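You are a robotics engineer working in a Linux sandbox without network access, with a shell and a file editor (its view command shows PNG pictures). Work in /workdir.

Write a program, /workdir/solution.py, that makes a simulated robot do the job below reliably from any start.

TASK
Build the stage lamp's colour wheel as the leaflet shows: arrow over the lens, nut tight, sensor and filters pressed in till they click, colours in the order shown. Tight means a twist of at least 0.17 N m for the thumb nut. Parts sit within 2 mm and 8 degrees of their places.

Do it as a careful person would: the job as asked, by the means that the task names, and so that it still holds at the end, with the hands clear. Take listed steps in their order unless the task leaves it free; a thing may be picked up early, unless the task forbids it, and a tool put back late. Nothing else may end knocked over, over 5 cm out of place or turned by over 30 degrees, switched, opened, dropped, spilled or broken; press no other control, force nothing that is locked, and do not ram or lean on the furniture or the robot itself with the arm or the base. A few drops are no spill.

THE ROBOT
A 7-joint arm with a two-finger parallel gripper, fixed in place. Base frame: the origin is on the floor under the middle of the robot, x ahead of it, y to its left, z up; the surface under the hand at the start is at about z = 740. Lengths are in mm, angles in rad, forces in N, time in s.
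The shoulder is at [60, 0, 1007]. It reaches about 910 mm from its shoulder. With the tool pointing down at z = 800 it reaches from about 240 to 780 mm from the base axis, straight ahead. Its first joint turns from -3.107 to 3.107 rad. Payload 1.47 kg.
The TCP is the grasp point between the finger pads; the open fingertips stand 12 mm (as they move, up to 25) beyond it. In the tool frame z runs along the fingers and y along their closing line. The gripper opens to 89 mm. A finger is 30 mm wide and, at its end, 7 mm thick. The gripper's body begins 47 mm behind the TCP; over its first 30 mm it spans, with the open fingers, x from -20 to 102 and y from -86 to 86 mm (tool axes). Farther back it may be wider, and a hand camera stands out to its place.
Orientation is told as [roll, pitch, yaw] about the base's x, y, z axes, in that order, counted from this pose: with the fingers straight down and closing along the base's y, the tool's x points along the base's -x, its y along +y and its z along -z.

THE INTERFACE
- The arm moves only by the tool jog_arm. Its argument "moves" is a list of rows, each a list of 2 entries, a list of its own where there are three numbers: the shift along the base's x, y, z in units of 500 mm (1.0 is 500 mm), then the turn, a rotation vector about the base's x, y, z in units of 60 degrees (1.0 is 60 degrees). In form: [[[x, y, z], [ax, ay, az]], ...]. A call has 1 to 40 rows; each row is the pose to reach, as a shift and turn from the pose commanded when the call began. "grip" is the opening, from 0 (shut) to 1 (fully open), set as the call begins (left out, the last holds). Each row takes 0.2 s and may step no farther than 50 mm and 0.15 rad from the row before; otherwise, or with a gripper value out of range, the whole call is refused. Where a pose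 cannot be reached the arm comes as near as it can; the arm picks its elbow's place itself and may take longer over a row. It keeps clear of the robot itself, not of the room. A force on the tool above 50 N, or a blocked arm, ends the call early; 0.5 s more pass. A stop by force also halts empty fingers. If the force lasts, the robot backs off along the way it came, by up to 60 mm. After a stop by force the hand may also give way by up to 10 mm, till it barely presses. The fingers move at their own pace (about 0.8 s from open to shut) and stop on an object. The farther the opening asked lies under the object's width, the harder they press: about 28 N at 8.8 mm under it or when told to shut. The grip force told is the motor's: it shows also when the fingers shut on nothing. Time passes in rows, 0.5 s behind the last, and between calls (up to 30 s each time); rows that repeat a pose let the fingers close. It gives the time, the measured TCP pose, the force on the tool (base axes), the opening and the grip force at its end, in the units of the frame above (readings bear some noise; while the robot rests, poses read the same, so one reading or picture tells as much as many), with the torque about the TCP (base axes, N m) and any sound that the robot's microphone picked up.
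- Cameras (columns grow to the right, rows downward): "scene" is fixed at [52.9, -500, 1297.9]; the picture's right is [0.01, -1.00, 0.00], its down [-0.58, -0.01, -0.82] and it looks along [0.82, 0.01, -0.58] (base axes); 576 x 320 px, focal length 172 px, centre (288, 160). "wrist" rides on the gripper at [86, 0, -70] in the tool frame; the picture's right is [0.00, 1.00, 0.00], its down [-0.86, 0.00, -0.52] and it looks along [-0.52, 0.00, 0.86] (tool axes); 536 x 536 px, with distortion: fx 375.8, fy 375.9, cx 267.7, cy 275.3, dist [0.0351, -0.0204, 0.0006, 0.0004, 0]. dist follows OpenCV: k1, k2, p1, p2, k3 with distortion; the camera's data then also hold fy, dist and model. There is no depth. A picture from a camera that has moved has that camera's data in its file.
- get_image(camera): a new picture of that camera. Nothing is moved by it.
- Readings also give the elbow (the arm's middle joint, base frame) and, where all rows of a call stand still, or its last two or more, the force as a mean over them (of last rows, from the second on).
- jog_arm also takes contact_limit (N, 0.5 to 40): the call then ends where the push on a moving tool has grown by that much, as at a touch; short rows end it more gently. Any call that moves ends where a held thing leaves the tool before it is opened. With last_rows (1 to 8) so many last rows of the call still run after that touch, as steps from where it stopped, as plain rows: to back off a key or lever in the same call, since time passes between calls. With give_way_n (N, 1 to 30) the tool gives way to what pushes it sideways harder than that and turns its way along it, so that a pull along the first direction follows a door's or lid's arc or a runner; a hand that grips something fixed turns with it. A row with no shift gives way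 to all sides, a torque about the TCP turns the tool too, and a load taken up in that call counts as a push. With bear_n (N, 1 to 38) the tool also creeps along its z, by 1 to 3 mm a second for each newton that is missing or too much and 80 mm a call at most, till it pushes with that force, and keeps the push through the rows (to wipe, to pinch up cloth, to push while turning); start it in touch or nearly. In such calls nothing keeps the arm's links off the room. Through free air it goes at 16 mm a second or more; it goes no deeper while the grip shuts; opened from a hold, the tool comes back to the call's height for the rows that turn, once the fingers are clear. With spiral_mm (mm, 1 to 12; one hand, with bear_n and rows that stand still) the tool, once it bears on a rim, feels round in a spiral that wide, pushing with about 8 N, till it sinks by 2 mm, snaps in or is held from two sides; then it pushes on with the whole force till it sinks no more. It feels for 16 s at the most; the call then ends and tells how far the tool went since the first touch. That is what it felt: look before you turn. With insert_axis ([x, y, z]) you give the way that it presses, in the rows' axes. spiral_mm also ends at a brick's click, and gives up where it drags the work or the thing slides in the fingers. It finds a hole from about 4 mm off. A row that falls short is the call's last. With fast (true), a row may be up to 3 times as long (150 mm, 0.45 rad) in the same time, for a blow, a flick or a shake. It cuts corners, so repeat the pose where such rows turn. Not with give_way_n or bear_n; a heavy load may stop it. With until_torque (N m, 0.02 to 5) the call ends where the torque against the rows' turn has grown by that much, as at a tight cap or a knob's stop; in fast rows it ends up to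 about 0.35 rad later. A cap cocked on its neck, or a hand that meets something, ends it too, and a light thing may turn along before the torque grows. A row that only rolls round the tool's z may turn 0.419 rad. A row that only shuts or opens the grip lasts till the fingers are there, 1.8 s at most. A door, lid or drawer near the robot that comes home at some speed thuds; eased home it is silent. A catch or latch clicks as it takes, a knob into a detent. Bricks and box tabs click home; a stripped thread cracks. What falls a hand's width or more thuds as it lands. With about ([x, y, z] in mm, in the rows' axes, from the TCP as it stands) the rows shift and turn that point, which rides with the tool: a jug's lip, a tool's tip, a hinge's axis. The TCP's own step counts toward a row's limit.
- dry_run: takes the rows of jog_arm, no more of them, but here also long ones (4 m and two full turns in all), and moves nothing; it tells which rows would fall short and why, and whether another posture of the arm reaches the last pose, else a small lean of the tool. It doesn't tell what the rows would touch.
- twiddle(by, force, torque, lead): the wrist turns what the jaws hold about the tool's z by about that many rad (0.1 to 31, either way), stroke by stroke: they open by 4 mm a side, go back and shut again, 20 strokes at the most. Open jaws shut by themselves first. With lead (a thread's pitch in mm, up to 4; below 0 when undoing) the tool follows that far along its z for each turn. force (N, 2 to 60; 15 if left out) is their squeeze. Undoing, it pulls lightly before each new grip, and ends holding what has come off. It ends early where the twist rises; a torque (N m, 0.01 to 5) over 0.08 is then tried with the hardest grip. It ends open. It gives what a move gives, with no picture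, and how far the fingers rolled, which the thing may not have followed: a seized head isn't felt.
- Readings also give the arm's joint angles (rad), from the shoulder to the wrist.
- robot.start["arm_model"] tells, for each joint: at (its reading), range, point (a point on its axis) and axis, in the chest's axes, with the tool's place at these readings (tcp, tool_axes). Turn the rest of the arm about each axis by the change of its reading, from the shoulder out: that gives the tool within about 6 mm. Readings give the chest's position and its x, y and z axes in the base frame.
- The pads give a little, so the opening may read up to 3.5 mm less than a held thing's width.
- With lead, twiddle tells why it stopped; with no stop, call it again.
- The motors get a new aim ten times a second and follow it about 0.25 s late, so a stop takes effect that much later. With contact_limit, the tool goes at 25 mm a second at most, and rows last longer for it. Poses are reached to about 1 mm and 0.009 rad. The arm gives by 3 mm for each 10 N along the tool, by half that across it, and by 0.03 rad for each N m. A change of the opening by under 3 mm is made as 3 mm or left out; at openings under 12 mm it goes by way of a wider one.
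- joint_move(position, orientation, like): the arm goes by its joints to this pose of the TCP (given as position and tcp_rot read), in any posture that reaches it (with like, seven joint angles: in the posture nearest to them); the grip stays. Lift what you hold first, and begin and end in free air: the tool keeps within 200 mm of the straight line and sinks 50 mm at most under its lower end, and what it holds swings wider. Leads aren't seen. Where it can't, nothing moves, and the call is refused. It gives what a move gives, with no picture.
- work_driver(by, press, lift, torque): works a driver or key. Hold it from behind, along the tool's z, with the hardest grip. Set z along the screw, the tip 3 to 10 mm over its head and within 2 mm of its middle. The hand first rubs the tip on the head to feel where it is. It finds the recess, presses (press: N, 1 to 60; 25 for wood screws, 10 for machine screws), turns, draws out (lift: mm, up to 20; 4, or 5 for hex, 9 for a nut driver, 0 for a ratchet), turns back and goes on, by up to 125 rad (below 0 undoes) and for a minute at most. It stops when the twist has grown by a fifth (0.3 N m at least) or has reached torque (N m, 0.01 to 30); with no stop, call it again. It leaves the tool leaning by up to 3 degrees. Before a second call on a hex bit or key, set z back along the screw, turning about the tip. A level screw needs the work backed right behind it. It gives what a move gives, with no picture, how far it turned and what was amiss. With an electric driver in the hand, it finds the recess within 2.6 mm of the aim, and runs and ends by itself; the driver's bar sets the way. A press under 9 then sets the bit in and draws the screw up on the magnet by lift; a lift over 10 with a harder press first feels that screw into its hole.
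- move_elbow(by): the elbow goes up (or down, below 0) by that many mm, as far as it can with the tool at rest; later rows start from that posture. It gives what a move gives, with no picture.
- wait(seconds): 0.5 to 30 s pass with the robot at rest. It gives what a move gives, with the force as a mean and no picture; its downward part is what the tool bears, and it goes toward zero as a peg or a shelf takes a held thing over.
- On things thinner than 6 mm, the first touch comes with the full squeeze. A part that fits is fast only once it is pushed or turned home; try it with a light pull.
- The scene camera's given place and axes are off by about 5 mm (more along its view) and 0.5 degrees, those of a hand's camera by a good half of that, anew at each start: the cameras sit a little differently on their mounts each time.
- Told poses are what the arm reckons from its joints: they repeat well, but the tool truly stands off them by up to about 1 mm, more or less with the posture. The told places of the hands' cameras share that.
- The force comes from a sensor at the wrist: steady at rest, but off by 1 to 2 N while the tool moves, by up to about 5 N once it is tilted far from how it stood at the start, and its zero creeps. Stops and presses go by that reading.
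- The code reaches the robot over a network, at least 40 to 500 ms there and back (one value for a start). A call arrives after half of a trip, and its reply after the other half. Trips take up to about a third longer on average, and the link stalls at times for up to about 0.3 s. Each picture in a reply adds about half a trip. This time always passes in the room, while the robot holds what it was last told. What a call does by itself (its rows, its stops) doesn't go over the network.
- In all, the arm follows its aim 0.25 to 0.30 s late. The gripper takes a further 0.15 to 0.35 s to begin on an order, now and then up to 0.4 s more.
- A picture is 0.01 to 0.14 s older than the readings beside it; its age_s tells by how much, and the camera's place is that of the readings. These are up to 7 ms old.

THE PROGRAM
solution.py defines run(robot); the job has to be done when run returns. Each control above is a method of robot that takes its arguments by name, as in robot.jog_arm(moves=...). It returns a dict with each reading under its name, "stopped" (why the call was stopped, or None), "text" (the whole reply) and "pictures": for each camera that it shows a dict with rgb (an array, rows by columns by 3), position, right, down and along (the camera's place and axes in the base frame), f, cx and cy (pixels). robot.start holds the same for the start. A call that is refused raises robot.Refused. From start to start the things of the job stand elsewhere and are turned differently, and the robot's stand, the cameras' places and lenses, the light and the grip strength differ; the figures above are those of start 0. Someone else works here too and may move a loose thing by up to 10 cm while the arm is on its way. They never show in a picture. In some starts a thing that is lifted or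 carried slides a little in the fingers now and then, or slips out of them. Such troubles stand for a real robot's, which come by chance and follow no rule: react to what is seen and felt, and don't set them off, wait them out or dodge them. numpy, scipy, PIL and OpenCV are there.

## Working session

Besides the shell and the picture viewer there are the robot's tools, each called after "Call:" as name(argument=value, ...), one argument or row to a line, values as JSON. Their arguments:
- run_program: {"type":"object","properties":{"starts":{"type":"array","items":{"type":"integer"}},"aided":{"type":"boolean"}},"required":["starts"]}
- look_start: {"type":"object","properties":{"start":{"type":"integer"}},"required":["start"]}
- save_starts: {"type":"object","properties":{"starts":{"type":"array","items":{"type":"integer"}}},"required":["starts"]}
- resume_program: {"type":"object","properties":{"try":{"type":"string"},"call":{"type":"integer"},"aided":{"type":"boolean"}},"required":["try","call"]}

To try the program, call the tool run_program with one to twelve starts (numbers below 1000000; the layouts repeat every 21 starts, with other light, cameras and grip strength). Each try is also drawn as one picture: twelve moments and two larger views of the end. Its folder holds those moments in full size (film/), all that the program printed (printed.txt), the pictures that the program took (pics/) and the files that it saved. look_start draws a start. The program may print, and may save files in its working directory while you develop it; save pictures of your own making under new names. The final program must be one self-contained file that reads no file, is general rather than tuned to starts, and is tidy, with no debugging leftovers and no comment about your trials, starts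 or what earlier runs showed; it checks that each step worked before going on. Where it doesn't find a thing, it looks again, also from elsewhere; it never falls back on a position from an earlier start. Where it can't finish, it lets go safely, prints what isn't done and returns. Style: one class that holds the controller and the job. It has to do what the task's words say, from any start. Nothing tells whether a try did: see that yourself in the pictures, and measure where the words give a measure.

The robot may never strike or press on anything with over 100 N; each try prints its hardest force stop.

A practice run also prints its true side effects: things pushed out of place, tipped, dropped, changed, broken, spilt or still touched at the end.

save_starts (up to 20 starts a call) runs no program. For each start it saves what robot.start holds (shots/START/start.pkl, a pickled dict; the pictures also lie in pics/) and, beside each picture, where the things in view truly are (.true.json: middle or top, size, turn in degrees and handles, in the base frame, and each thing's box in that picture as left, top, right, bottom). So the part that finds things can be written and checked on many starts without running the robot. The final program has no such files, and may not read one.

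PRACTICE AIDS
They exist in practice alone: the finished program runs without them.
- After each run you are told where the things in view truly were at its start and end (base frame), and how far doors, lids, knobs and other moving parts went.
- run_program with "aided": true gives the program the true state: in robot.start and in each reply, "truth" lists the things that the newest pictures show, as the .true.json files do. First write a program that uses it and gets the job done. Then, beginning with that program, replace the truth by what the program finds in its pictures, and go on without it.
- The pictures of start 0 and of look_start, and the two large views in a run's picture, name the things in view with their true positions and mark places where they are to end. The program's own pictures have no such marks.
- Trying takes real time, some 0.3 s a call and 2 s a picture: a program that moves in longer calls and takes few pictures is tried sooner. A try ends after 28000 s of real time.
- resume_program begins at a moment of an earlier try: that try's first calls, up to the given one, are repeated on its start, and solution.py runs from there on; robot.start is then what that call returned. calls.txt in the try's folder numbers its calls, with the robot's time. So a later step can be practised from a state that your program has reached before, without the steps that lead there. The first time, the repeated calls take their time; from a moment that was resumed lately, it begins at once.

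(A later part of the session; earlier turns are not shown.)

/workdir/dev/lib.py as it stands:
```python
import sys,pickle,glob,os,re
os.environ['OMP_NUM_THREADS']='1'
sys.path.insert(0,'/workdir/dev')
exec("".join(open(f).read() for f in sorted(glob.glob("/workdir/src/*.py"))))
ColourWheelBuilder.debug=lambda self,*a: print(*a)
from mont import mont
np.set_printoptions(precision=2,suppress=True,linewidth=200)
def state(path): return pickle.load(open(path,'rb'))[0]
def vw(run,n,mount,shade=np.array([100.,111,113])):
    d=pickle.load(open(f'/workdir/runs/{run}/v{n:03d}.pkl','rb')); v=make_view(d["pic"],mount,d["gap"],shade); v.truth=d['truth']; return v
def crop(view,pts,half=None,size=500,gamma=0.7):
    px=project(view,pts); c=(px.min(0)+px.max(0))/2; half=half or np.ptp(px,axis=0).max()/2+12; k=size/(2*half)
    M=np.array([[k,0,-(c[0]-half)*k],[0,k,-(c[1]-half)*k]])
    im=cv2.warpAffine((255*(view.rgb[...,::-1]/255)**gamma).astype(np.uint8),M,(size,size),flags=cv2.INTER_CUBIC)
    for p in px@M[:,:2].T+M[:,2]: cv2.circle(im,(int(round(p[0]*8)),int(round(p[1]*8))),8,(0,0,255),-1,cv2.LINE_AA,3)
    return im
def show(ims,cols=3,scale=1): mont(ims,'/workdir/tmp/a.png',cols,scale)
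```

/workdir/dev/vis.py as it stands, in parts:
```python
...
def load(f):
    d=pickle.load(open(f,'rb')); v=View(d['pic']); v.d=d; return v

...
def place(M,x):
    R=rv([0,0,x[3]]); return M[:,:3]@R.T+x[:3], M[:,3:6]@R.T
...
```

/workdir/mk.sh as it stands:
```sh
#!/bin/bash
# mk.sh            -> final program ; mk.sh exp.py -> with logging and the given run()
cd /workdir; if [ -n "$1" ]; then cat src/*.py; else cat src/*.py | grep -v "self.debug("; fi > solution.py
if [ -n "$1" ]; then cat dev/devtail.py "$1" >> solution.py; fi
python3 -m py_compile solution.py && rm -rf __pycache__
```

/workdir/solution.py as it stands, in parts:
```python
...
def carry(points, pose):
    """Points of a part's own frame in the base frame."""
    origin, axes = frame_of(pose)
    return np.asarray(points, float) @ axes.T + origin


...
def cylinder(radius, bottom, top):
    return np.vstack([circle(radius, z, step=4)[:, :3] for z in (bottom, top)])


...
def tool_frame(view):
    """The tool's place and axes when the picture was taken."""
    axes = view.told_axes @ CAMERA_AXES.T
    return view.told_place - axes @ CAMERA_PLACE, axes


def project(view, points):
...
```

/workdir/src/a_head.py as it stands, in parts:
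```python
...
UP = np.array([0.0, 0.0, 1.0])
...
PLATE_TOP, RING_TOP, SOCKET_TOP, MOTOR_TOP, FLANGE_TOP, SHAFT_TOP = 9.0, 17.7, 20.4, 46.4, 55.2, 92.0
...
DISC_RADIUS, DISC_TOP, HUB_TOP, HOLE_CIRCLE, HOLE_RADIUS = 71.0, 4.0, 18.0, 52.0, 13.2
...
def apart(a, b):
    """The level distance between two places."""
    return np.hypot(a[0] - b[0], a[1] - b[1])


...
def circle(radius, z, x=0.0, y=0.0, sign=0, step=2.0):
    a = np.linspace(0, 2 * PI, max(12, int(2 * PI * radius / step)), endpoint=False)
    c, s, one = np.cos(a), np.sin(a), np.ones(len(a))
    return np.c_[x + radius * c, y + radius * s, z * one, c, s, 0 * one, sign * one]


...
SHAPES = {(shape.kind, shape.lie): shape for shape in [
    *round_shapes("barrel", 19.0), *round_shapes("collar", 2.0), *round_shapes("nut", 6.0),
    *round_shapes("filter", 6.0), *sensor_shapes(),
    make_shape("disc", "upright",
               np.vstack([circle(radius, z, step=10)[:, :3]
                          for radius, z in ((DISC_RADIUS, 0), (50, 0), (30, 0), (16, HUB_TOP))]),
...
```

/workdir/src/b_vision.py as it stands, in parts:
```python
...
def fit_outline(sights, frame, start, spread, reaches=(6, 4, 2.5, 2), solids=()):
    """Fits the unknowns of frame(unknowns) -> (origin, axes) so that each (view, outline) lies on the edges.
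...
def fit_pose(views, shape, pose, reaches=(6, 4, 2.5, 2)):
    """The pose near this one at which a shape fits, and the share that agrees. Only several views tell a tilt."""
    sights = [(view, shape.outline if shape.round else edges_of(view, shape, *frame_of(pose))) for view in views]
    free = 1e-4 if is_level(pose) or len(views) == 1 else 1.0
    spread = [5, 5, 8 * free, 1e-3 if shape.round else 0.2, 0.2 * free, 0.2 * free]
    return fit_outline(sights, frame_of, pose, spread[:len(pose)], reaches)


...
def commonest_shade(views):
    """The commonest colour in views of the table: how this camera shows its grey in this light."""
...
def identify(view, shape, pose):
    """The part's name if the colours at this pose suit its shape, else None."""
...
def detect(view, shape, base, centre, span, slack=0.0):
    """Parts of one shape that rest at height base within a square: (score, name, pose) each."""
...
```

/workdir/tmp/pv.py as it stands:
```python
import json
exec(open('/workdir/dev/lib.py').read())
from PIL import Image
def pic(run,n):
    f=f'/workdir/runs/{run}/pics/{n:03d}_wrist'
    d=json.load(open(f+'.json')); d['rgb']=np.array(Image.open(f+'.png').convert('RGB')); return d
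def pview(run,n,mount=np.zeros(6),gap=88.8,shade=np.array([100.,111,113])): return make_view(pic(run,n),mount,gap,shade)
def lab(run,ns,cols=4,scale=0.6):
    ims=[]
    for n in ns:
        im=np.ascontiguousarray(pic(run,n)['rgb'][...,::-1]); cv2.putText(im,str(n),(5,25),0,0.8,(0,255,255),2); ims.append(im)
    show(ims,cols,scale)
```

View /workdir/tmp/a.png

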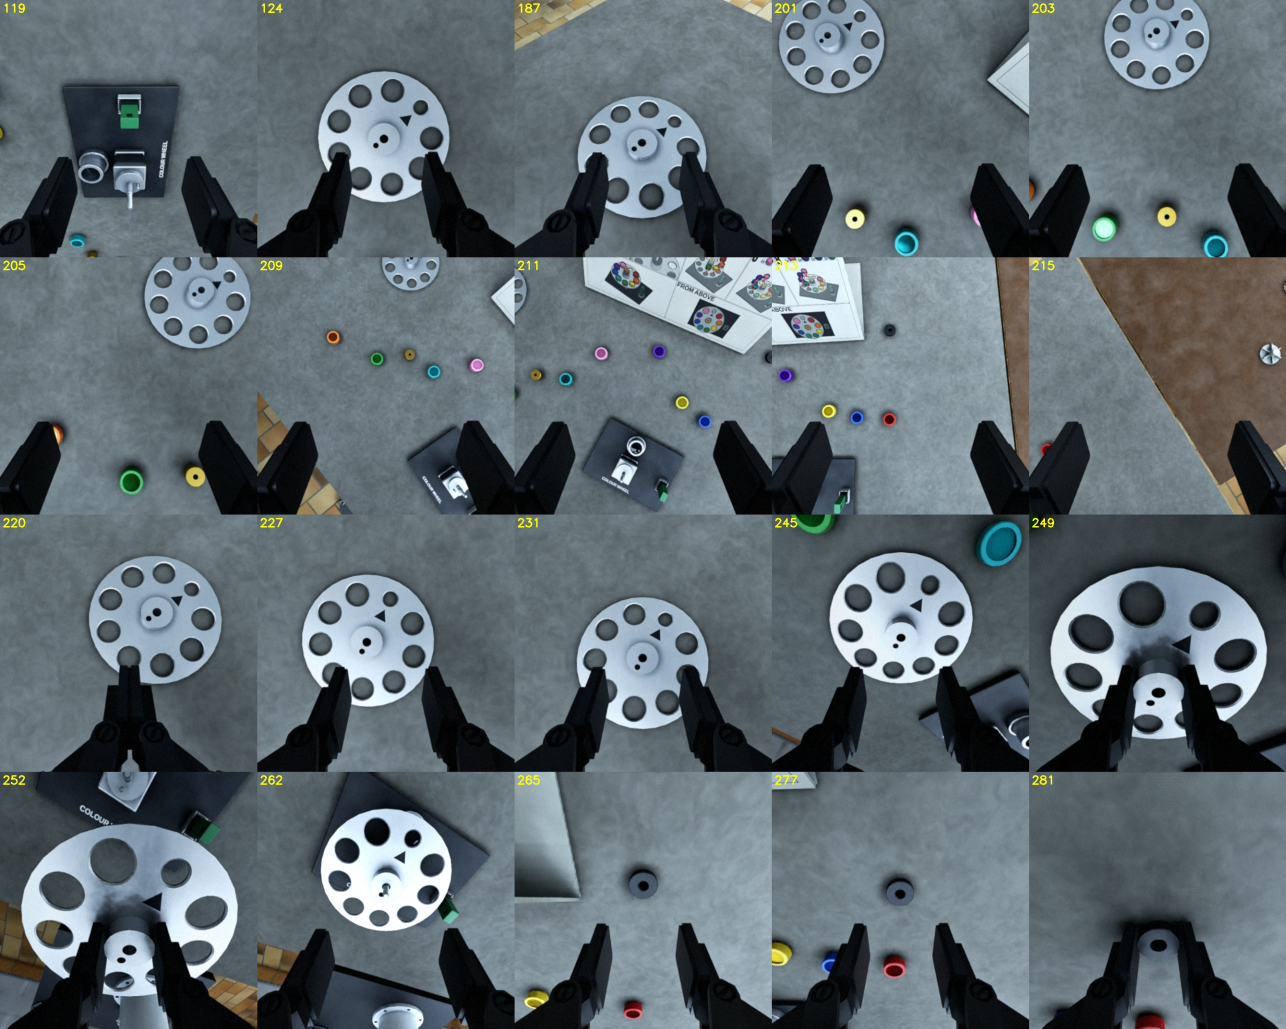

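```bash
cd /workdir && ./mk.sh && diff tmp/final_a.py solution.py; awk 'length>120' solution.py | wc -l; grep -c debug solution.py
```

```text
25c25
< HUES = dict(red=0, orange=24, yellow=49, green=131, teal=185, blue=224, purple=263, pink=328)
---
> HUES = dict(red=359, orange=21, yellow=49, green=131, teal=185, blue=224, purple=263, pink=328)
43a44
> BURNT_OUT = 240
324,325c325,326
< def make_view(picture, mount, gap):
<     """A wrist picture with its camera's place, corrected by the mount's error."""
---
> def make_view(picture, mount, gap, shade):
>     """A wrist picture with its camera's place, corrected by the mount's error, and the table's colour in it."""
335c336
<     view.table = table_colour(view)
---
>     view.table = table_colour(view, shade)
535,539c536,556
< def table_colour(view):
<     """The commonest near-grey of middle brightness."""
<     pixels = view.smooth[::4, ::4][view.clear[::4, ::4] > 0]
<     grey = pixels[(np.ptp(pixels, axis=1) < 0.3 * pixels.max(1)) & (pixels.min(1) > 35) & (pixels.min(1) < 185)]
<     return np.median(grey if len(grey) else pixels, axis=0)
---
> def some_pixels(view):
>     return view.smooth[::4, ::4][view.clear[::4, ::4] > 0] + 1
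> 
> 
> def commonest_shade(views):
>     """The commonest colour in views of the table: how this camera shows its grey in this light."""
>     pixels = np.vstack([some_pixels(view) for view in views])
>     pixels = pixels[pixels.max(1) > 0.5 * np.median(pixels.max(1))]
>     casts = np.log(pixels[:, ::2] / pixels[:, 1:2])
>     counts, *bins = np.histogram2d(*casts.T, bins=100, range=[(-1, 1)] * 2)
>     peak = np.unravel_index(cv2.GaussianBlur(counts, (0, 0), 1).argmax(), counts.shape)
>     cast = [edges[k:k + 2].mean() for edges, k in zip(bins, peak)]
>     return np.median(pixels[np.linalg.norm(casts - cast, axis=1) < 0.06], axis=0)
> 
> 
> def table_colour(view, shade):
>     """The middle colour of the pixels that are about the table's shade."""
>     pixels = some_pixels(view)
>     least, most = (pixels / shade).min(1), (pixels / shade).max(1)
>     alike = pixels[(least > 0.8 * most) & (least > 0.4) & (most < 1.7)]
>     return np.median(alike, axis=0) if len(alike) > 100 else shade
543,544c560,566
<     """Hue (degrees), saturation and brightness of colours, relative to the table's."""
<     hsv = cv2.cvtColor(np.asarray(colours / view.table, np.float32).reshape(-1, 1, 3), cv2.COLOR_RGB2HSV)
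---
>     """Hue (degrees), saturation and brightness of colours, relative to the table's.
> 
>     A burnt-out channel is taken to be as bright as any other.
>     """
>     relative = np.asarray(colours / view.table, np.float32)
>     relative = np.where(colours > BURNT_OUT, relative.max(-1, keepdims=True), relative)
>     hsv = cv2.cvtColor(relative.reshape(-1, 1, 3), cv2.COLOR_RGB2HSV)
561c583
<     coloured, peak = saturation > 0.2, colours.max(1)
---
>     coloured = saturation > 0.2
563c585
<     true = coloured & (peak > 50) & (peak < 240)
---
>     true = coloured & (brightness > 0.42) & (colours.max(1) < BURNT_OUT)
578a601
>     colour = min(HUES, key=lambda name: abs((hue - HUES[name] + 180) % 360 - 180))
584c607,609
<         suits = dict(filter=rim[1] > 0.14 and rim[2] > 0.9, barrel=rim[1] < 0.2 and rim[2] > 1.1,
---
>         # The pale pink rim turns white in a bright picture.
>         suits = dict(filter=rim[2] > 0.9 and (rim[1] > 0.14 or colour == "pink" and coloured > 0.5),
>                      barrel=rim[1] < 0.2 and rim[2] > 1.1,
592c617
<     return min(HUES, key=lambda n: abs((hue - HUES[n] + 180) % 360 - 180)) if shape.kind == "filter" else shape.kind
---
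>     return colour if shape.kind == "filter" else shape.kind
678c703
<         self.table = 740.0
---
>         self.table, self.shade = 740.0, np.full(3, 110.0)
866c891
<         return make_view(self.robot.get_image(camera="wrist")["pictures"]["wrist"], self.mount, self.gap)
---
>         return make_view(self.robot.get_image(camera="wrist")["pictures"]["wrist"], self.mount, self.gap, self.shade)
978a1004,1006
>             self.shade = commonest_shade(views)
>             for view in views:
>                 view.table = table_colour(view, self.shade)
0
0
```

Call:
run_program(
  starts=[72,1023,1042,1061,1152,1082,1132,1037,1083,1054],
)

```text
start 72: the program ran to its end; ended at 841 s after 459 calls; force stops 0; side effects: none; picture: runs/049_start72/film.png
truly, at the start (base frame, mm): motor plate middle [413.0, 7.0, 786.0], turned 87.0 degrees; lens barrel middle [744.0, -260.0, 755.0], turned -148.0 degrees; wheel disc middle [693.0, 418.0, 749.0], turned 81.0 degrees; clamp collar middle [601.0, -18.0, 744.0], turned -5.0 degrees; wheel sensor middle [570.0, -177.0, 747.0], turned 95.0 degrees; thumb nut middle [597.0, 42.0, 747.0], turned 89.0 degrees; red filter middle [564.0, -71.0, 747.0], turned 16.0 degrees; orange filter middle [607.0, 173.0, 747.0], turned -26.0 degrees; yellow filter middle [644.0, 79.0, 747.0], turned -167.0 degrees; green filter middle [490.0, 321.0, 747.0], turned 105.0 degrees; teal filter middle [712.0, 186.0, 747.0], turned 29.0 degrees; blue filter middle [532.0, 73.0, 747.0], turned -68.0 degrees; purple filter middle [707.0, 101.0, 747.0], turned 68.0 degrees; pink filter middle [565.0, 384.0, 747.0], turned -74.0 degrees
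truly, at the end (base frame, mm): motor plate middle [413.0, 7.0, 786.0], turned 87.0 degrees; lens barrel middle [371.0, -4.0, 764.0], turned -121.0 degrees; wheel disc middle [423.0, -7.0, 804.0], turned 87.0 degrees; clamp collar middle [423.0, -7.0, 817.0], turned -6.0 degrees; wheel sensor middle [427.0, 85.0, 776.0], turned 88.0 degrees; thumb nut middle [422.0, -7.0, 829.0], turned 73.0 degrees; red filter middle [385.0, 28.0, 802.0], turned 72.0 degrees; orange filter middle [416.0, 44.0, 802.0], turned -38.0 degrees; yellow filter middle [451.0, 37.0, 802.0], turned 150.0 degrees; green filter middle [472.0, 8.0, 802.0], turned -7.0 degrees; teal filter middle [471.0, -27.0, 802.0], turned 76.0 degrees; blue filter middle [447.0, -53.0, 802.0], turned -51.0 degrees; purple filter middle [411.0, -58.0, 802.0], turned 45.0 degrees; pink filter middle [381.0, -39.0, 802.0], turned -167.0 degrees
Trouble: the fingers missed the barrel.
The colour wheel is built.

start 1023: the program ran to its end; ended at 1021 s after 483 calls; force stops 0; side effects: none; picture: runs/049_start1023/film.png
truly, at the start (base frame, mm): motor plate middle [545.0, 237.0, 786.0], turned -90.0 degrees; lens barrel middle [484.0, 20.0, 755.0], turned -130.0 degrees; clamp collar middle [590.0, 63.0, 744.0], turned 100.0 degrees; wheel sensor middle [661.0, 30.0, 747.0], turned -100.0 degrees; thumb nut middle [450.0, 439.0, 747.0], turned -7.0 degrees; red filter middle [381.0, 339.0, 747.0], turned 73.0 degrees; orange filter middle [601.0, 466.0, 747.0], turned 131.0 degrees; yellow filter middle [674.0, 155.0, 747.0], turned 97.0 degrees; green filter middle [723.0, 320.0, 747.0], turned 66.0 degrees; teal filter middle [386.0, 221.0, 747.0], turned -82.0 degrees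; blue filter middle [588.0, -78.0, 747.0], turned 97.0 degrees; purple filter middle [373.0, 269.0, 747.0], turned 95.0 degrees; pink filter middle [544.0, 395.0, 747.0], turned -171.0 degrees
truly, at the end (base frame, mm): motor plate middle [545.0, 236.0, 786.0], turned -90.0 degrees; lens barrel middle [587.0, 250.0, 764.0], turned -131.0 degrees; wheel disc middle [535.0, 250.0, 804.0], turned -91.0 degrees; clamp collar middle [535.0, 250.0, 817.0], turned 118.0 degrees; wheel sensor middle [535.0, 158.0, 776.0], turned -90.0 degrees; thumb nut middle [535.0, 250.0, 829.0], turned 149.0 degrees; red filter middle [574.0, 216.0, 802.0], turned 70.0 degrees; orange filter middle [543.0, 198.0, 802.0], turned 100.0 degrees; yellow filter middle [508.0, 205.0, 802.0], turned 57.0 degrees; green filter middle [486.0, 232.0, 802.0], turned 153.0 degrees; teal filter middle [486.0, 268.0, 802.0], turned -42.0 degrees; blue filter middle [509.0, 295.0, 802.0], turned 136.0 degrees; purple filter middle [544.0, 301.0, 802.0], turned 25.0 degrees; pink filter middle [575.0, 283.0, 802.0], turned 98.0 degrees; leaflet middle [859.0, 210.0, 873.0], turned -90.0 degrees
Trouble: the nut slipped out of the fingers.
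The colour wheel is built.

start 1042: the program ran to its end; ended at 822 s after 459 calls; force stops 0; side effects: none; picture: runs/049_start1042/film.png
truly, at the start (base frame, mm): motor plate middle [480.0, 192.0, 786.0], turned -1.0 degrees; lens barrel middle [348.0, 9.0, 755.0], turned -80.0 degrees; wheel disc middle [743.0, 506.0, 749.0], turned -98.0 degrees; clamp collar middle [688.0, 7.0, 744.0], turned 88.0 degrees; wheel sensor middle [628.0, -17.0, 747.0], turned 151.0 degrees; thumb nut middle [320.0, 306.0, 747.0], turned 43.0 degrees; red filter middle [625.0, -73.0, 747.0], turned 173.0 degrees; orange filter middle [463.0, 509.0, 747.0], turned 24.0 degrees; yellow filter middle [701.0, -242.0, 747.0], turned -66.0 degrees; green filter middle [629.0, 345.0, 747.0], turned -86.0 degrees; teal filter middle [577.0, 478.0, 747.0], turned -84.0 degrees; blue filter middle [668.0, 80.0, 747.0], turned 16.0 degrees; purple filter middle [623.0, -195.0, 747.0], turned 127.0 degrees; pink filter middle [458.0, 44.0, 747.0], turned -79.0 degrees
truly, at the end (base frame, mm): motor plate middle [480.0, 192.0, 786.0], turned -1.0 degrees; lens barrel middle [467.0, 234.0, 764.0], turned 10.0 degrees; wheel disc middle [466.0, 182.0, 804.0], turned -1.0 degrees; clamp collar middle [467.0, 181.0, 817.0], turned 112.0 degrees; wheel sensor middle [559.0, 181.0, 776.0], turned -1.0 degrees; thumb nut middle [467.0, 182.0, 829.0], turned 1.0 degrees; red filter middle [500.0, 221.0, 802.0], turned 142.0 degrees; orange filter middle [518.0, 190.0, 802.0], turned 72.0 degrees; yellow filter middle [511.0, 155.0, 802.0], turned 13.0 degrees; green filter middle [483.0, 132.0, 802.0], turned -98.0 degrees; teal filter middle [448.0, 133.0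, 802.0], turned -145.0 degrees; blue filter middle [421.0, 156.0, 802.0], turned -54.0 degrees; purple filter middle [415.0, 192.0, 802.0], turned -135.0 degrees; pink filter middle [434.0, 222.0, 802.0], turned -51.0 degrees; leaflet middle [862.0, 120.0, 873.0], turned -90.0 degrees
The colour wheel is built.

start 1061: the program ran to its end; ended at 1501 s after 633 calls; force stops 0; side effects: none; picture: runs/049_start1061/film.png
truly, at the start (base frame, mm): motor plate middle [553.0, 82.0, 786.0], turned 7.0 degrees; lens barrel middle [788.0, 6.0, 755.0], turned -8.0 degrees; wheel disc middle [652.0, 404.0, 749.0], turned 53.0 degrees; wheel sensor middle [692.0, -131.0, 747.0], turned 124.0 degrees; thumb nut middle [760.0, 182.0, 747.0], turned -155.0 degrees; red filter middle [434.0, -153.0, 747.0], turned -83.0 degrees; orange filter middle [719.0, 232.0, 747.0], turned -79.0 degrees; yellow filter middle [823.0, 189.0, 747.0], turned 109.0 degrees; green filter middle [722.0, -29.0, 747.0], turned -3.0 degrees; teal filter middle [572.0, 261.0, 747.0], turned 42.0 degrees; blue filter middle [794.0, -123.0, 747.0], turned 128.0 degrees; purple filter middle [581.0, -82.0, 747.0], turned 12.0 degrees; pink filter middle [787.0, 291.0, 747.0], turned -132.0 degrees
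truly, at the end (base frame, mm): motor plate middle [553.0, 82.0, 786.0], turned 7.0 degrees; lens barrel middle [534.0, 122.0, 764.0], turned 88.0 degrees; wheel disc middle [541.0, 70.0, 804.0], turned 7.0 degrees; clamp collar middle [540.0, 72.0, 817.0], turned -23.0 degrees; wheel sensor middle [632.0, 82.0, 776.0], turned 7.0 degrees; thumb nut middle [541.0, 70.0, 829.0], turned 89.0 degrees; red filter middle [569.0, 114.0, 802.0], turned -96.0 degrees; orange filter middle [591.0, 85.0, 802.0], turned -173.0 degrees; yellow filter middle [589.0, 50.0, 802.0], turned 168.0 degrees; green filter middle [565.0, 24.0, 802.0], turned 25.0 degrees; teal filter middle [530.0, 19.0, 802.0], turned 1.0 degrees; blue filter middle [500.0, 38.0, 802.0], turned 84.0 degrees; purple filter middle [489.0, 72.0, 802.0], turned 109.0 degrees; pink filter middle [503.0, 105.0, 802.0], turned -105.0 degrees
Trouble: the nut slipped out of the fingers.
Trouble: the nut has come off the shaft.
Trouble: the teal sits askew in the fingers.
The colour wheel is built.

start 1152: the program ran to its end; ended at 853 s after 438 calls; force stops 0; side effects: none; picture: runs/049_start1152/film.png
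truly, at the start (base frame, mm): motor plate middle [595.0, 187.0, 786.0], turned -90.0 degrees; lens barrel middle [512.0, -59.0, 755.0], turned -66.0 degrees; wheel disc middle [584.0, 503.0, 749.0], turned -22.0 degrees; clamp collar middle [599.0, 18.0, 744.0], turned 91.0 degrees; wheel sensor middle [395.0, 97.0, 747.0], turned 87.0 degrees; red filter middle [478.0, -189.0, 747.0], turned -58.0 degrees; green filter middle [728.0, 54.0, 747.0], turned -149.0 degrees; teal filter middle [711.0, 247.0, 747.0], turned 104.0 degrees; blue filter middle [719.0, 193.0, 747.0], turned -170.0 degrees; purple filter middle [667.0, -27.0, 747.0], turned 103.0 degrees; pink filter middle [538.0, 23.0, 747.0], turned -21.0 degrees
truly, at the end (base frame, mm): motor plate middle [594.0, 186.0, 786.0], turned -90.0 degrees; lens barrel middle [637.0, 200.0, 764.0], turned -56.0 degrees; wheel disc middle [584.0, 200.0, 804.0], turned -90.0 degrees; clamp collar middle [584.0, 200.0, 817.0], turned 111.0 degrees; wheel sensor middle [585.0, 108.0, 776.0], turned -90.0 degrees; thumb nut middle [584.0, 200.0, 829.0], turned -39.0 degrees; red filter middle [624.0, 166.0, 802.0], turned 11.0 degrees; orange filter middle [593.0, 148.0, 802.0], turned -155.0 degrees; yellow filter middle [558.0, 154.0, 802.0], turned -173.0 degrees; green filter middle [535.0, 182.0, 802.0], turned -39.0 degrees; teal filter middle [535.0, 217.0, 802.0], turned 154.0 degrees; blue filter middle [558.0, 245.0, 802.0], turned 169.0 degrees; purple filter middle [593.0, 251.0, 802.0], turned 94.0 degrees; pink filter middle [624.0, 233.0, 802.0], turned -69.0 degrees; leaflet middle [909.0, 160.0, 873.0], turned -90.0 degrees
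The colour wheel is built.

start 1082: the program ran to its end; ended at 838 s after 482 calls; force stops 0; side effects: none; picture: runs/049_start1082/film.png
truly, at the start (base frame, mm): motor plate middle [553.0, 82.0, 786.0], turned 7.0 degrees; lens barrel middle [788.0, 6.0, 755.0], turned -8.0 degrees; wheel disc middle [652.0, 404.0, 749.0], turned 53.0 degrees; clamp collar middle [730.0, -206.0, 744.0], turned 59.0 degrees; wheel sensor middle [692.0, -131.0, 747.0], turned 124.0 degrees; thumb nut middle [760.0, 182.0, 747.0], turned -155.0 degrees; red filter middle [434.0, -153.0, 747.0], turned -83.0 degrees; orange filter middle [719.0, 232.0, 747.0], turned -79.0 degrees; yellow filter middle [823.0, 189.0, 747.0], turned 109.0 degrees; green filter middle [722.0, -29.0, 747.0], turned -3.0 degrees; teal filter middle [572.0, 261.0, 747.0], turned 42.0 degrees; blue filter middle [794.0, -123.0, 747.0], turned 128.0 degrees; purple filter middle [581.0, -82.0, 747.0], turned 12.0 degrees; pink filter middle [787.0, 291.0, 747.0], turned -132.0 degrees
truly, at the end (base frame, mm): motor plate middle [553.0, 82.0, 786.0], turned 7.0 degrees; lens barrel middle [534.0, 122.0, 764.0], turned 89.0 degrees; wheel disc middle [541.0, 71.0, 804.0], turned 8.0 degrees; clamp collar middle [540.0, 70.0, 817.0], turned 87.0 degrees; wheel sensor middle [632.0, 81.0, 776.0], turned 7.0 degrees; thumb nut middle [541.0, 70.0, 829.0], turned -172.0 degrees; red filter middle [568.0, 115.0, 802.0], turned -95.0 degrees; orange filter middle [590.0, 87.0, 802.0], turned -171.0 degrees; yellow filter middle [589.0, 51.0, 802.0], turned 171.0 degrees; green filter middle [565.0, 25.0, 802.0], turned 26.0 degrees; teal filter middle [530.0, 20.0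, 802.0], turned 1.0 degrees; blue filter middle [500.0, 39.0, 802.0], turned 85.0 degrees; purple filter middle [489.0, 72.0, 802.0], turned 110.0 degrees; pink filter middle [502.0, 105.0, 802.0], turned -104.0 degrees
The colour wheel is built.

start 1132: the program ran to its end; ended at 884 s after 504 calls; force stops 0; side effects: none; picture: runs/049_start1132/film.png
truly, at the start (base frame, mm): motor plate middle [653.0, -5.0, 786.0], turned 18.0 degrees; lens barrel middle [757.0, -164.0, 755.0], turned -12.0 degrees; wheel disc middle [651.0, 435.0, 749.0], turned -12.0 degrees; clamp collar middle [449.0, -82.0, 744.0], turned -63.0 degrees; wheel sensor middle [589.0, -292.0, 747.0], turned -175.0 degrees; thumb nut middle [653.0, 130.0, 747.0], turned 86.0 degrees; red filter middle [663.0, -202.0, 747.0], turned -123.0 degrees; orange filter middle [562.0, 251.0, 747.0], turned 147.0 degrees; yellow filter middle [532.0, -140.0, 747.0], turned 14.0 degrees; green filter middle [678.0, 206.0, 747.0], turned -154.0 degrees; teal filter middle [632.0, 314.0, 747.0], turned -138.0 degrees; blue filter middle [666.0, -378.0, 747.0], turned 130.0 degrees; purple filter middle [492.0, -222.0, 747.0], turned -44.0 degrees; pink filter middle [488.0, 254.0, 747.0], turned -180.0 degrees
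truly, at the end (base frame, mm): motor plate middle [653.0, -5.0, 786.0], turned 18.0 degrees; lens barrel middle [627.0, 31.0, 764.0], turned -75.0 degrees; wheel disc middle [643.0, -18.0, 804.0], turned 18.0 degrees; clamp collar middle [644.0, -18.0, 817.0], turned -55.0 degrees; wheel sensor middle [731.0, 10.0, 776.0], turned 18.0 degrees; thumb nut middle [643.0, -18.0, 829.0], turned 58.0 degrees; red filter middle [662.0, 30.0, 802.0], turned -122.0 degrees; orange filter middle [689.0, 7.0, 802.0], turned 49.0 degrees; yellow filter middle [694.0, -29.0, 802.0], turned 113.0 degrees; green filter middle [675.0, -59.0, 802.0], turned -135.0 degrees; teal filter middle [641.0, -70.0, 802.0], turned -161.0 degrees; blue filter middle [608.0, -57.0, 802.0], turned 119.0 degrees; purple filter middle [591.0, -26.0, 802.0], turned -96.0 degrees; pink filter middle [599.0, 9.0, 802.0], turned -151.0 degrees; leaflet middle [917.0, 29.0, 873.0], turned -90.0 degrees
Trouble: the red sits askew in the fingers.
Trouble: the teal sits askew in the fingers.
Trouble: the fingers missed the teal.
The colour wheel is built.

start 1037: the program ran to its end; ended at 874 s after 468 calls; force stops 0; side effects: none; picture: runs/049_start1037/film.png
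truly, at the start (base frame, mm): motor plate middle [516.0, 280.0, 786.0], turned -167.0 degrees; lens barrel middle [556.0, -48.0, 755.0], turned -117.0 degrees; wheel disc middle [727.0, 420.0, 749.0], turned -92.0 degrees; clamp collar middle [687.0, 73.0, 744.0], turned 104.0 degrees; wheel sensor middle [419.0, 47.0, 747.0], turned 90.0 degrees; thumb nut middle [453.0, 130.0, 747.0], turned 114.0 degrees; red filter middle [632.0, 145.0, 747.0], turned 144.0 degrees; orange filter middle [396.0, 511.0, 747.0], turned 57.0 degrees; yellow filter middle [568.0, 38.0, 747.0], turned -144.0 degrees; green filter middle [624.0, 539.0, 747.0], turned 33.0 degrees; teal filter middle [712.0, 222.0, 747.0], turned -149.0 degrees; blue filter middle [706.0, 153.0, 747.0], turned 88.0 degrees; purple filter middle [605.0, -248.0, 747.0], turned 106.0 degrees; pink filter middle [604.0, 425.0, 747.0], turned 40.0 degrees
truly, at the end (base frame, mm): motor plate middle [517.0, 280.0, 786.0], turned -168.0 degrees; lens barrel middle [539.0, 242.0, 764.0], turned -5.0 degrees; wheel disc middle [528.0, 293.0, 804.0], turned -167.0 degrees; clamp collar middle [528.0, 293.0, 817.0], turned 128.0 degrees; wheel sensor middle [438.0, 273.0, 776.0], turned -168.0 degrees; thumb nut middle [528.0, 293.0, 829.0], turned 69.0 degrees; red filter middle [505.0, 246.0, 802.0], turned 107.0 degrees; orange filter middle [480.0, 272.0, 802.0], turned 108.0 degrees; yellow filter middle [479.0, 308.0, 802.0], turned -71.0 degrees; green filter middle [500.0, 336.0, 802.0], turned 25.0 degrees; teal filter middle [535.0, 344.0, 802.0], turned -174.0 degrees; blue filter middle [566.0, 328.0, 802.0], turned 30.0 degrees; purple filter middle [580.0, 295.0, 802.0], turned -140.0 degrees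; pink filter middle [570.0, 261.0, 802.0], turned 53.0 degrees; leaflet middle [909.0, 160.0, 873.0], turned -90.0 degrees
Trouble: the fingers missed the barrel.
The colour wheel is built.

start 1083: the program ran to its end; ended at 952 s after 440 calls; force stops 0; side effects: none; picture: runs/049_start1083/film.png
truly, at the start (base frame, mm): motor plate middle [496.0, 146.0, 786.0], turned -165.0 degrees; lens barrel middle [705.0, 243.0, 755.0], turned 10.0 degrees; wheel disc middle [729.0, 442.0, 749.0], turned -82.0 degrees; clamp collar middle [717.0, -98.0, 744.0], turned 160.0 degrees; wheel sensor middle [527.0, -9.0, 747.0], turned -165.0 degrees; red filter middle [606.0, -155.0, 747.0], turned 44.0 degrees; orange filter middle [570.0, 405.0, 747.0], turned -137.0 degrees; yellow filter middle [448.0, -157.0, 747.0], turned -113.0 degrees; green filter middle [658.0, 53.0, 747.0], turned 143.0 degrees; teal filter middle [525.0, 349.0, 747.0], turned -11.0 degrees; blue filter middle [655.0, -25.0, 747.0], turned -178.0 degrees; purple filter middle [459.0, -37.0, 747.0], turned -78.0 degrees; pink filter middle [377.0, 485.0, 747.0], turned -63.0 degrees
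truly, at the end (base frame, mm): motor plate middle [496.0, 146.0, 786.0], turned -165.0 degrees; lens barrel middle [520.0, 109.0, 764.0], turned -86.0 degrees; wheel disc middle [507.0, 159.0, 804.0], turned -165.0 degrees; clamp collar middle [508.0, 159.0, 817.0], turned -174.0 degrees; wheel sensor middle [417.0, 136.0, 776.0], turned -165.0 degrees; thumb nut middle [506.0, 159.0, 829.0], turned 166.0 degrees; red filter middle [485.0, 112.0, 802.0], turned 39.0 degrees; orange filter middle [460.0, 138.0, 802.0], turned 117.0 degrees; yellow filter middle [457.0, 173.0, 802.0], turned -19.0 degrees; green filter middle [477.0, 202.0, 802.0], turned 168.0 degrees; teal filter middle [512.0, 211.0, 802.0], turned -56.0 degrees; blue filter middle [544.0, 196.0, 802.0], turned 137.0 degrees; purple filter middle [559.0, 163.0, 802.0], turned 26.0 degrees; pink filter middle [549.0, 129.0, 802.0], turned -69.0 degrees; leaflet middle [909.0, 110.0, 873.0], turned -90.0 degrees
The colour wheel is built.

start 1054: the program ran to its end; ended at 843 s after 450 calls; force stops 0; side effects: none; picture: runs/049_start1054/film.png
truly, at the start (base frame, mm): motor plate middle [463.0, 188.0, 786.0], turned 64.0 degrees; lens barrel middle [565.0, 5.0, 755.0], turned -9.0 degrees; wheel disc middle [727.0, 466.0, 749.0], turned -45.0 degrees; clamp collar middle [623.0, 131.0, 744.0], turned 63.0 degrees; wheel sensor middle [559.0, -94.0, 747.0], turned 4.0 degrees; thumb nut middle [481.0, 392.0, 747.0], turned -103.0 degrees; red filter middle [777.0, -193.0, 747.0], turned -16.0 degrees; orange filter middle [658.0, 186.0, 747.0], turned -143.0 degrees; yellow filter middle [392.0, -44.0, 747.0], turned -48.0 degrees; green filter middle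 [434.0, 421.0, 747.0], turned 88.0 degrees; teal filter middle [738.0, 212.0, 747.0], turned 11.0 degrees; blue filter middle [760.0, -137.0, 747.0], turned 91.0 degrees; purple filter middle [712.0, -30.0, 747.0], turned -151.0 degrees
truly, at the end (base frame, mm): motor plate middle [463.0, 188.0, 786.0], turned 64.0 degrees; lens barrel middle [420.0, 194.0, 764.0], turned -36.0 degrees; wheel disc middle [467.0, 172.0, 804.0], turned 64.0 degrees; clamp collar middle [468.0, 173.0, 817.0], turned 76.0 degrees; wheel sensor middle [507.0, 254.0, 776.0], turned 64.0 degrees; thumb nut middle [467.0, 171.0, 829.0], turned -127.0 degrees; red filter middle [446.0, 219.0, 802.0], turned 29.0 degrees; orange filter middle [481.0, 222.0, 802.0], turned -180.0 degrees; yellow filter middle [510.0, 201.0, 802.0], turned -94.0 degrees; green filter middle [519.0, 166.0, 802.0], turned 122.0 degrees; teal filter middle [503.0, 134.0, 802.0], turned 14.0 degrees; blue filter middle [471.0, 120.0, 802.0], turned 105.0 degrees; purple filter middle [437.0, 130.0, 802.0], turned 172.0 degrees; pink filter middle [417.0, 159.0, 802.0], turned 14.0 degrees
The colour wheel is built.
```

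```bash
cd /workdir && cmp solution.py runs/049_start1061/solution.py && echo "solution.py = tested build" && cp solution.py tmp/final_b.py && rm -rf src_v4 && cp -r src src_v4 && python3 -c "
exec(open('/workdir/tmp/pv.py').read())
r='049_start1061'
ns=[int(os.path.basename(f)[:3]) for f in sorted(glob.glob(f'/workdir/runs/{r}/pics/*_wrist.png'))][1:]
shade=commonest_shade([pview(r,n) for n in ns[:4]])
ims=[]
for n in ns:
    v=pview(r,n,shade=shade); p,a=tool_frame(v)
    if n>170 and np.hypot(p[0]-541,p[1]-70)<16 and len(ims)<15:
        pts=carry(cylinder(17,0,26),np.array([541,70,813.,0])); px=project(v,pts); c=(px.min(0)+px.max(0))/2; half=np.ptp(px,axis=0).max()/2+6; k=250/(2*half)
        M=np.array([[k,0,-(c[0]-half)*k],[0,k,-(c[1]-half)*k]])
        im=cv2.warpAffine((255*(v.rgb[...,::-1]/255)**0.6).astype(np.uint8),M,(250,250),flags=cv2.INTER_CUBIC); cv2.putText(im,str(n),(5,22),0,0.7,(0,0,255),2); ims.append(im); print(n,p.round(1))
show(ims,5,1)
"
```

```text
solution.py = tested build
187 [542.7  68.7 914.1]
199 [532.2  67.7 878.5]
206 [542.3  68.3 839.7]
210 [541.7  68.  915.1]
255 [532.7  67.4 883.1]
310 [540.7  69.5 920.8]
359 [531.7  67.9 882.8]
380 [542.   70.1 915.8]
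```

View /workdir/tmp/a.png

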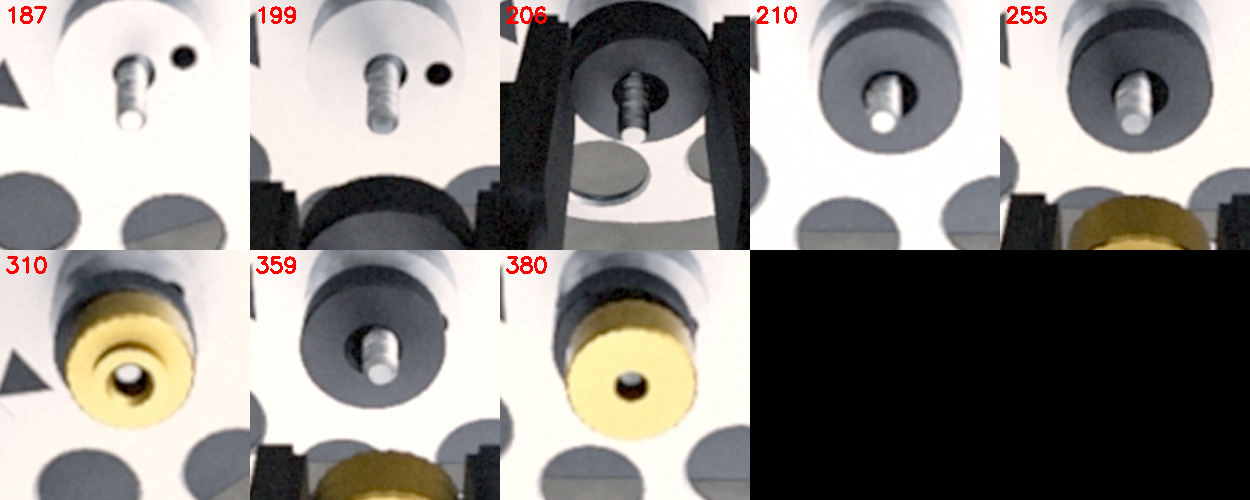

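```bash
cd /workdir && cat > tmp/c9.py <<'EOF'
exec(open('/workdir/tmp/pv.py').read())
COL,NUT=SHAPES['collar','upright'],SHAPES['nut','upright']
ZC=740+FLANGE_TOP+HUB_TOP
def one(r):
    ns=[int(os.path.basename(f)[:3]) for f in sorted(glob.glob(f'/workdir/runs/{r}/pics/*_wrist.png'))][1:]
    shade=commonest_shade([pview(r,n) for n in ns[:4]])
    v=pview(r,ns[-1],shade=shade); dist=(ZC+9-v.place[2])/v.axes[2,2]
    hits=[h for h in detect(v,NUT,ZC+9,v.place+v.axes[:,2]*dist,300) if h[1]=='nut']
    if not hits: return print(r,'no nut at the end')
    c=max(hits,key=lambda h:h[0])[2]; out=[]
    for n in ns:
        d=json.load(open(f'/workdir/runs/{r}/pics/{n:03d}_wrist.json'))
        if d['position'][2]>1010 or apart(d['position'],c)>125: continue
        v=pview(r,n,shade=shade); p,a=tool_frame(v)
        if apart(p,c)>16 or p[2]<870: continue
        nut,s=max((fit_pose([v],NUT,np.r_[c[:2]+o,ZC+9,0],(10,6,4,2.5,2)) for o in ([0,0],[2,0],[-2,0],[0,2],[0,-2])),key=lambda f:f[1])
        if s>0.75 and identify(v,NUT,nut)=='nut':
            ring=circle(13.75,9,step=1)
            col,s2=fit_outline([(v,ring)],frame_of,np.r_[nut[:2],ZC,0],[3,3,1e-3,1e-3],(9,6,4,2.5,2),[NUT.hull*[1.03,1.03,1]+UP*9])
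            out.append('%d after (%.1f,%.1f)=%.1f[%.2f]'%(n,*(col-nut)[:2],apart(col,nut),s2)); continue
        col,s=max((fit_pose([v],COL,np.r_[c[:2]+o,ZC,0],(10,6,4,2.5,2)) for o in ([0,0],[2,0],[-2,0],[0,2],[0,-2])),key=lambda f:f[1])
        if s<0.55: continue
        tip=circle(2.5,0,step=0.5)
        t,s2=max((fit_outline([(v,tip)],frame_of,np.r_[col[:2]+o,740+SHAFT_TOP,0],[2,2,1e-3,1e-3],(4,3,2)) for o in ([0,0],[1.5,0],[-1.5,0],[0,1.5],[0,-1.5])),key=lambda f:f[1])
        out.append('%d (%.1f,%.1f)=%.1f[%.2f]'%(n,*(col-t)[:2],apart(col,t),s2))
    print(r,' '.join(out))
for d in sorted(glob.glob('/workdir/runs/'+sys.argv[1])): one(os.path.basename(d))
EOF
python3 tmp/c9.py '0[34][09]_start*' 2>&1 | grep -v "^030"
```

```text
039_start20 170 (-1.4,-1.8)=2.3[0.94] 195 (0.9,0.2)=1.0[0.81] 207 (0.9,0.4)=1.0[0.84] 224 after (3.3,-0.9)=3.4[0.66]
039_start54 199 (0.4,0.4)=0.6[0.77] 210 (-0.3,1.0)=1.1[0.84] 230 after (3.4,1.0)=3.6[0.92]
039_start55 231 (-0.3,0.2)=0.4[0.77] 241 (-0.4,-0.1)=0.4[0.81] 261 after (4.1,-0.1)=4.1[0.94]
039_start58 162 (0.4,-2.6)=2.6[0.90] 187 (0.1,0.2)=0.2[0.97] 198 (-0.4,0.9)=1.0[0.65] 217 after (3.3,0.5)=3.3[0.80]
039_start63 197 (-0.5,1.3)=1.3[0.65] 220 (-1.7,0.0)=1.7[0.68] 239 after (4.2,0.2)=4.2[0.66]
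039_start64 208 (0.4,-0.7)=0.8[0.77] 220 (0.4,-0.6)=0.7[0.81] 247 after (4.3,-1.2)=4.5[0.86]
039_start65 209 (0.1,0.6)=0.6[0.71] 220 (-0.7,0.4)=0.8[0.81] 241 after (2.6,0.6)=2.6[0.72]
039_start66 198 (-0.2,1.2)=1.2[0.71] 209 (-2.1,-0.4)=2.1[0.71] 228 after (3.9,-0.3)=3.9[1.00]
039_start67 36 (-0.2,-0.7)=0.7[0.48] 192 (0.3,0.5)=0.6[0.71] 204 (0.1,0.3)=0.4[0.81] 223 after (3.4,-0.0)=3.4[0.67]
039_start68 296 (1.1,-0.3)=1.2[0.81] 308 (0.3,-0.1)=0.3[0.71] 332 after (3.9,1.0)=4.0[0.96]
039_start69 181 (-0.7,-0.5)=0.8[0.71] 194 (0.3,-0.2)=0.3[0.74] 212 after (4.0,-0.3)=4.0[0.92]
039_start70 215 (0.5,0.7)=0.9[0.68] 226 (0.2,1.0)=1.0[0.74] 248 after (3.7,1.9)=4.1[0.76]
040_start71 195 (0.1,-0.1)=0.1[0.77] 205 (-0.2,-0.1)=0.3[0.68] 229 after (3.2,0.9)=3.3[0.78]
040_start72 no nut at the end
040_start73 190 (1.5,0.0)=1.5[1.00] 214 (-2.5,-0.9)=2.6[0.87] 236 after (4.6,1.8)=4.9[0.96]
040_start74 206 (-1.0,0.1)=1.0[0.81] 232 (-1.0,0.2)=1.0[0.74] 253 after (3.0,-0.6)=3.0[1.00]
040_start75 202 (0.2,0.0)=0.2[0.81] 213 (-0.1,-0.1)=0.2[0.81] 230 after (4.0,-0.0)=4.0[0.96]
040_start76 260 (-0.5,0.1)=0.5[0.68] 271 (-0.7,-0.2)=0.8[0.81] 292 after (1.3,2.2)=2.6[0.88]
040_start77 205 (1.2,0.6)=1.3[1.00] 217 (0.5,1.2)=1.3[0.87]
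040_start78 224 (-0.1,-0.5)=0.5[0.71] 236 (-0.3,-0.4)=0.6[0.68] 264 after (3.4,0.6)=3.4[0.94]
040_start80 192 (0.5,0.2)=0.6[0.71] 203 (0.7,0.1)=0.7[0.84] 228 after (3.3,-0.6)=3.4[0.68]
040_start81 190 (0.6,-0.4)=0.7[0.65] 214 (-0.3,0.2)=0.4[0.81] 231 after (3.5,1.0)=3.6[0.80]
040_start82 208 (0.7,-0.8)=1.1[0.90] 218 (0.7,-0.7)=1.0[0.84] 238 after (3.6,-1.8)=4.0[0.61]
040_start83 190 (0.2,0.7)=0.8[0.81] 201 (-0.3,0.1)=0.3[0.77] 218 after (3.1,-1.0)=3.2[0.77]
049_start1023 194 (-0.1,0.1)=0.1[0.74] 255 (-0.8,0.0)=0.8[0.74] 272 after (3.0,1.7)=3.4[0.85]
049_start1037 213 (1.1,-0.2)=1.1[1.00] 223 (-0.6,-1.9)=1.9[0.74] 247 after (3.5,2.1)=4.1[0.98]
049_start1042 226 (0.5,-0.7)=0.8[0.97] 238 (0.3,-0.6)=0.7[0.68] 255 after (4.5,0.2)=4.5[0.96]
049_start1054 30 (0.7,1.0)=1.2[0.74] 184 (1.5,1.2)=1.9[1.00] 198 (-2.4,-0.3)=2.5[0.77] 220 after (4.6,1.6)=4.9[0.75]
049_start1061 210 (0.6,-0.9)=1.1[0.77] 255 (0.4,-0.8)=0.9[0.81] 310 after (0.9,0.8)=1.2[0.86] 359 (-1.5,1.6)=2.2[0.87] 380 after (2.8,1.8)=3.3[0.94]
049_start1082 199 (-0.1,0.1)=0.1[0.90] 222 (-0.4,0.5)=0.6[0.74] 240 after (3.0,-0.5)=3.0[0.86]
049_start1083 197 (1.5,-0.1)=1.5[1.00] 210 (1.0,0.2)=1.0[0.81] 239 after (5.0,-0.2)=5.0[0.88]
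049_start1132 200 (0.6,0.2)=0.7[1.00] 210 (0.4,0.6)=0.7[0.77] 229 after (3.4,0.3)=3.4[0.59]
049_start1152 195 (-1.2,0.6)=1.3[0.61] 208 (-1.6,0.7)=1.7[0.81] 225 after (2.2,0.9)=2.4[0.80]
049_start72 219 (0.9,0.2)=0.9[0.68] 231 (0.9,0.4)=0.9[0.81] 250 after (4.5,-0.4)=4.5[0.88]
```

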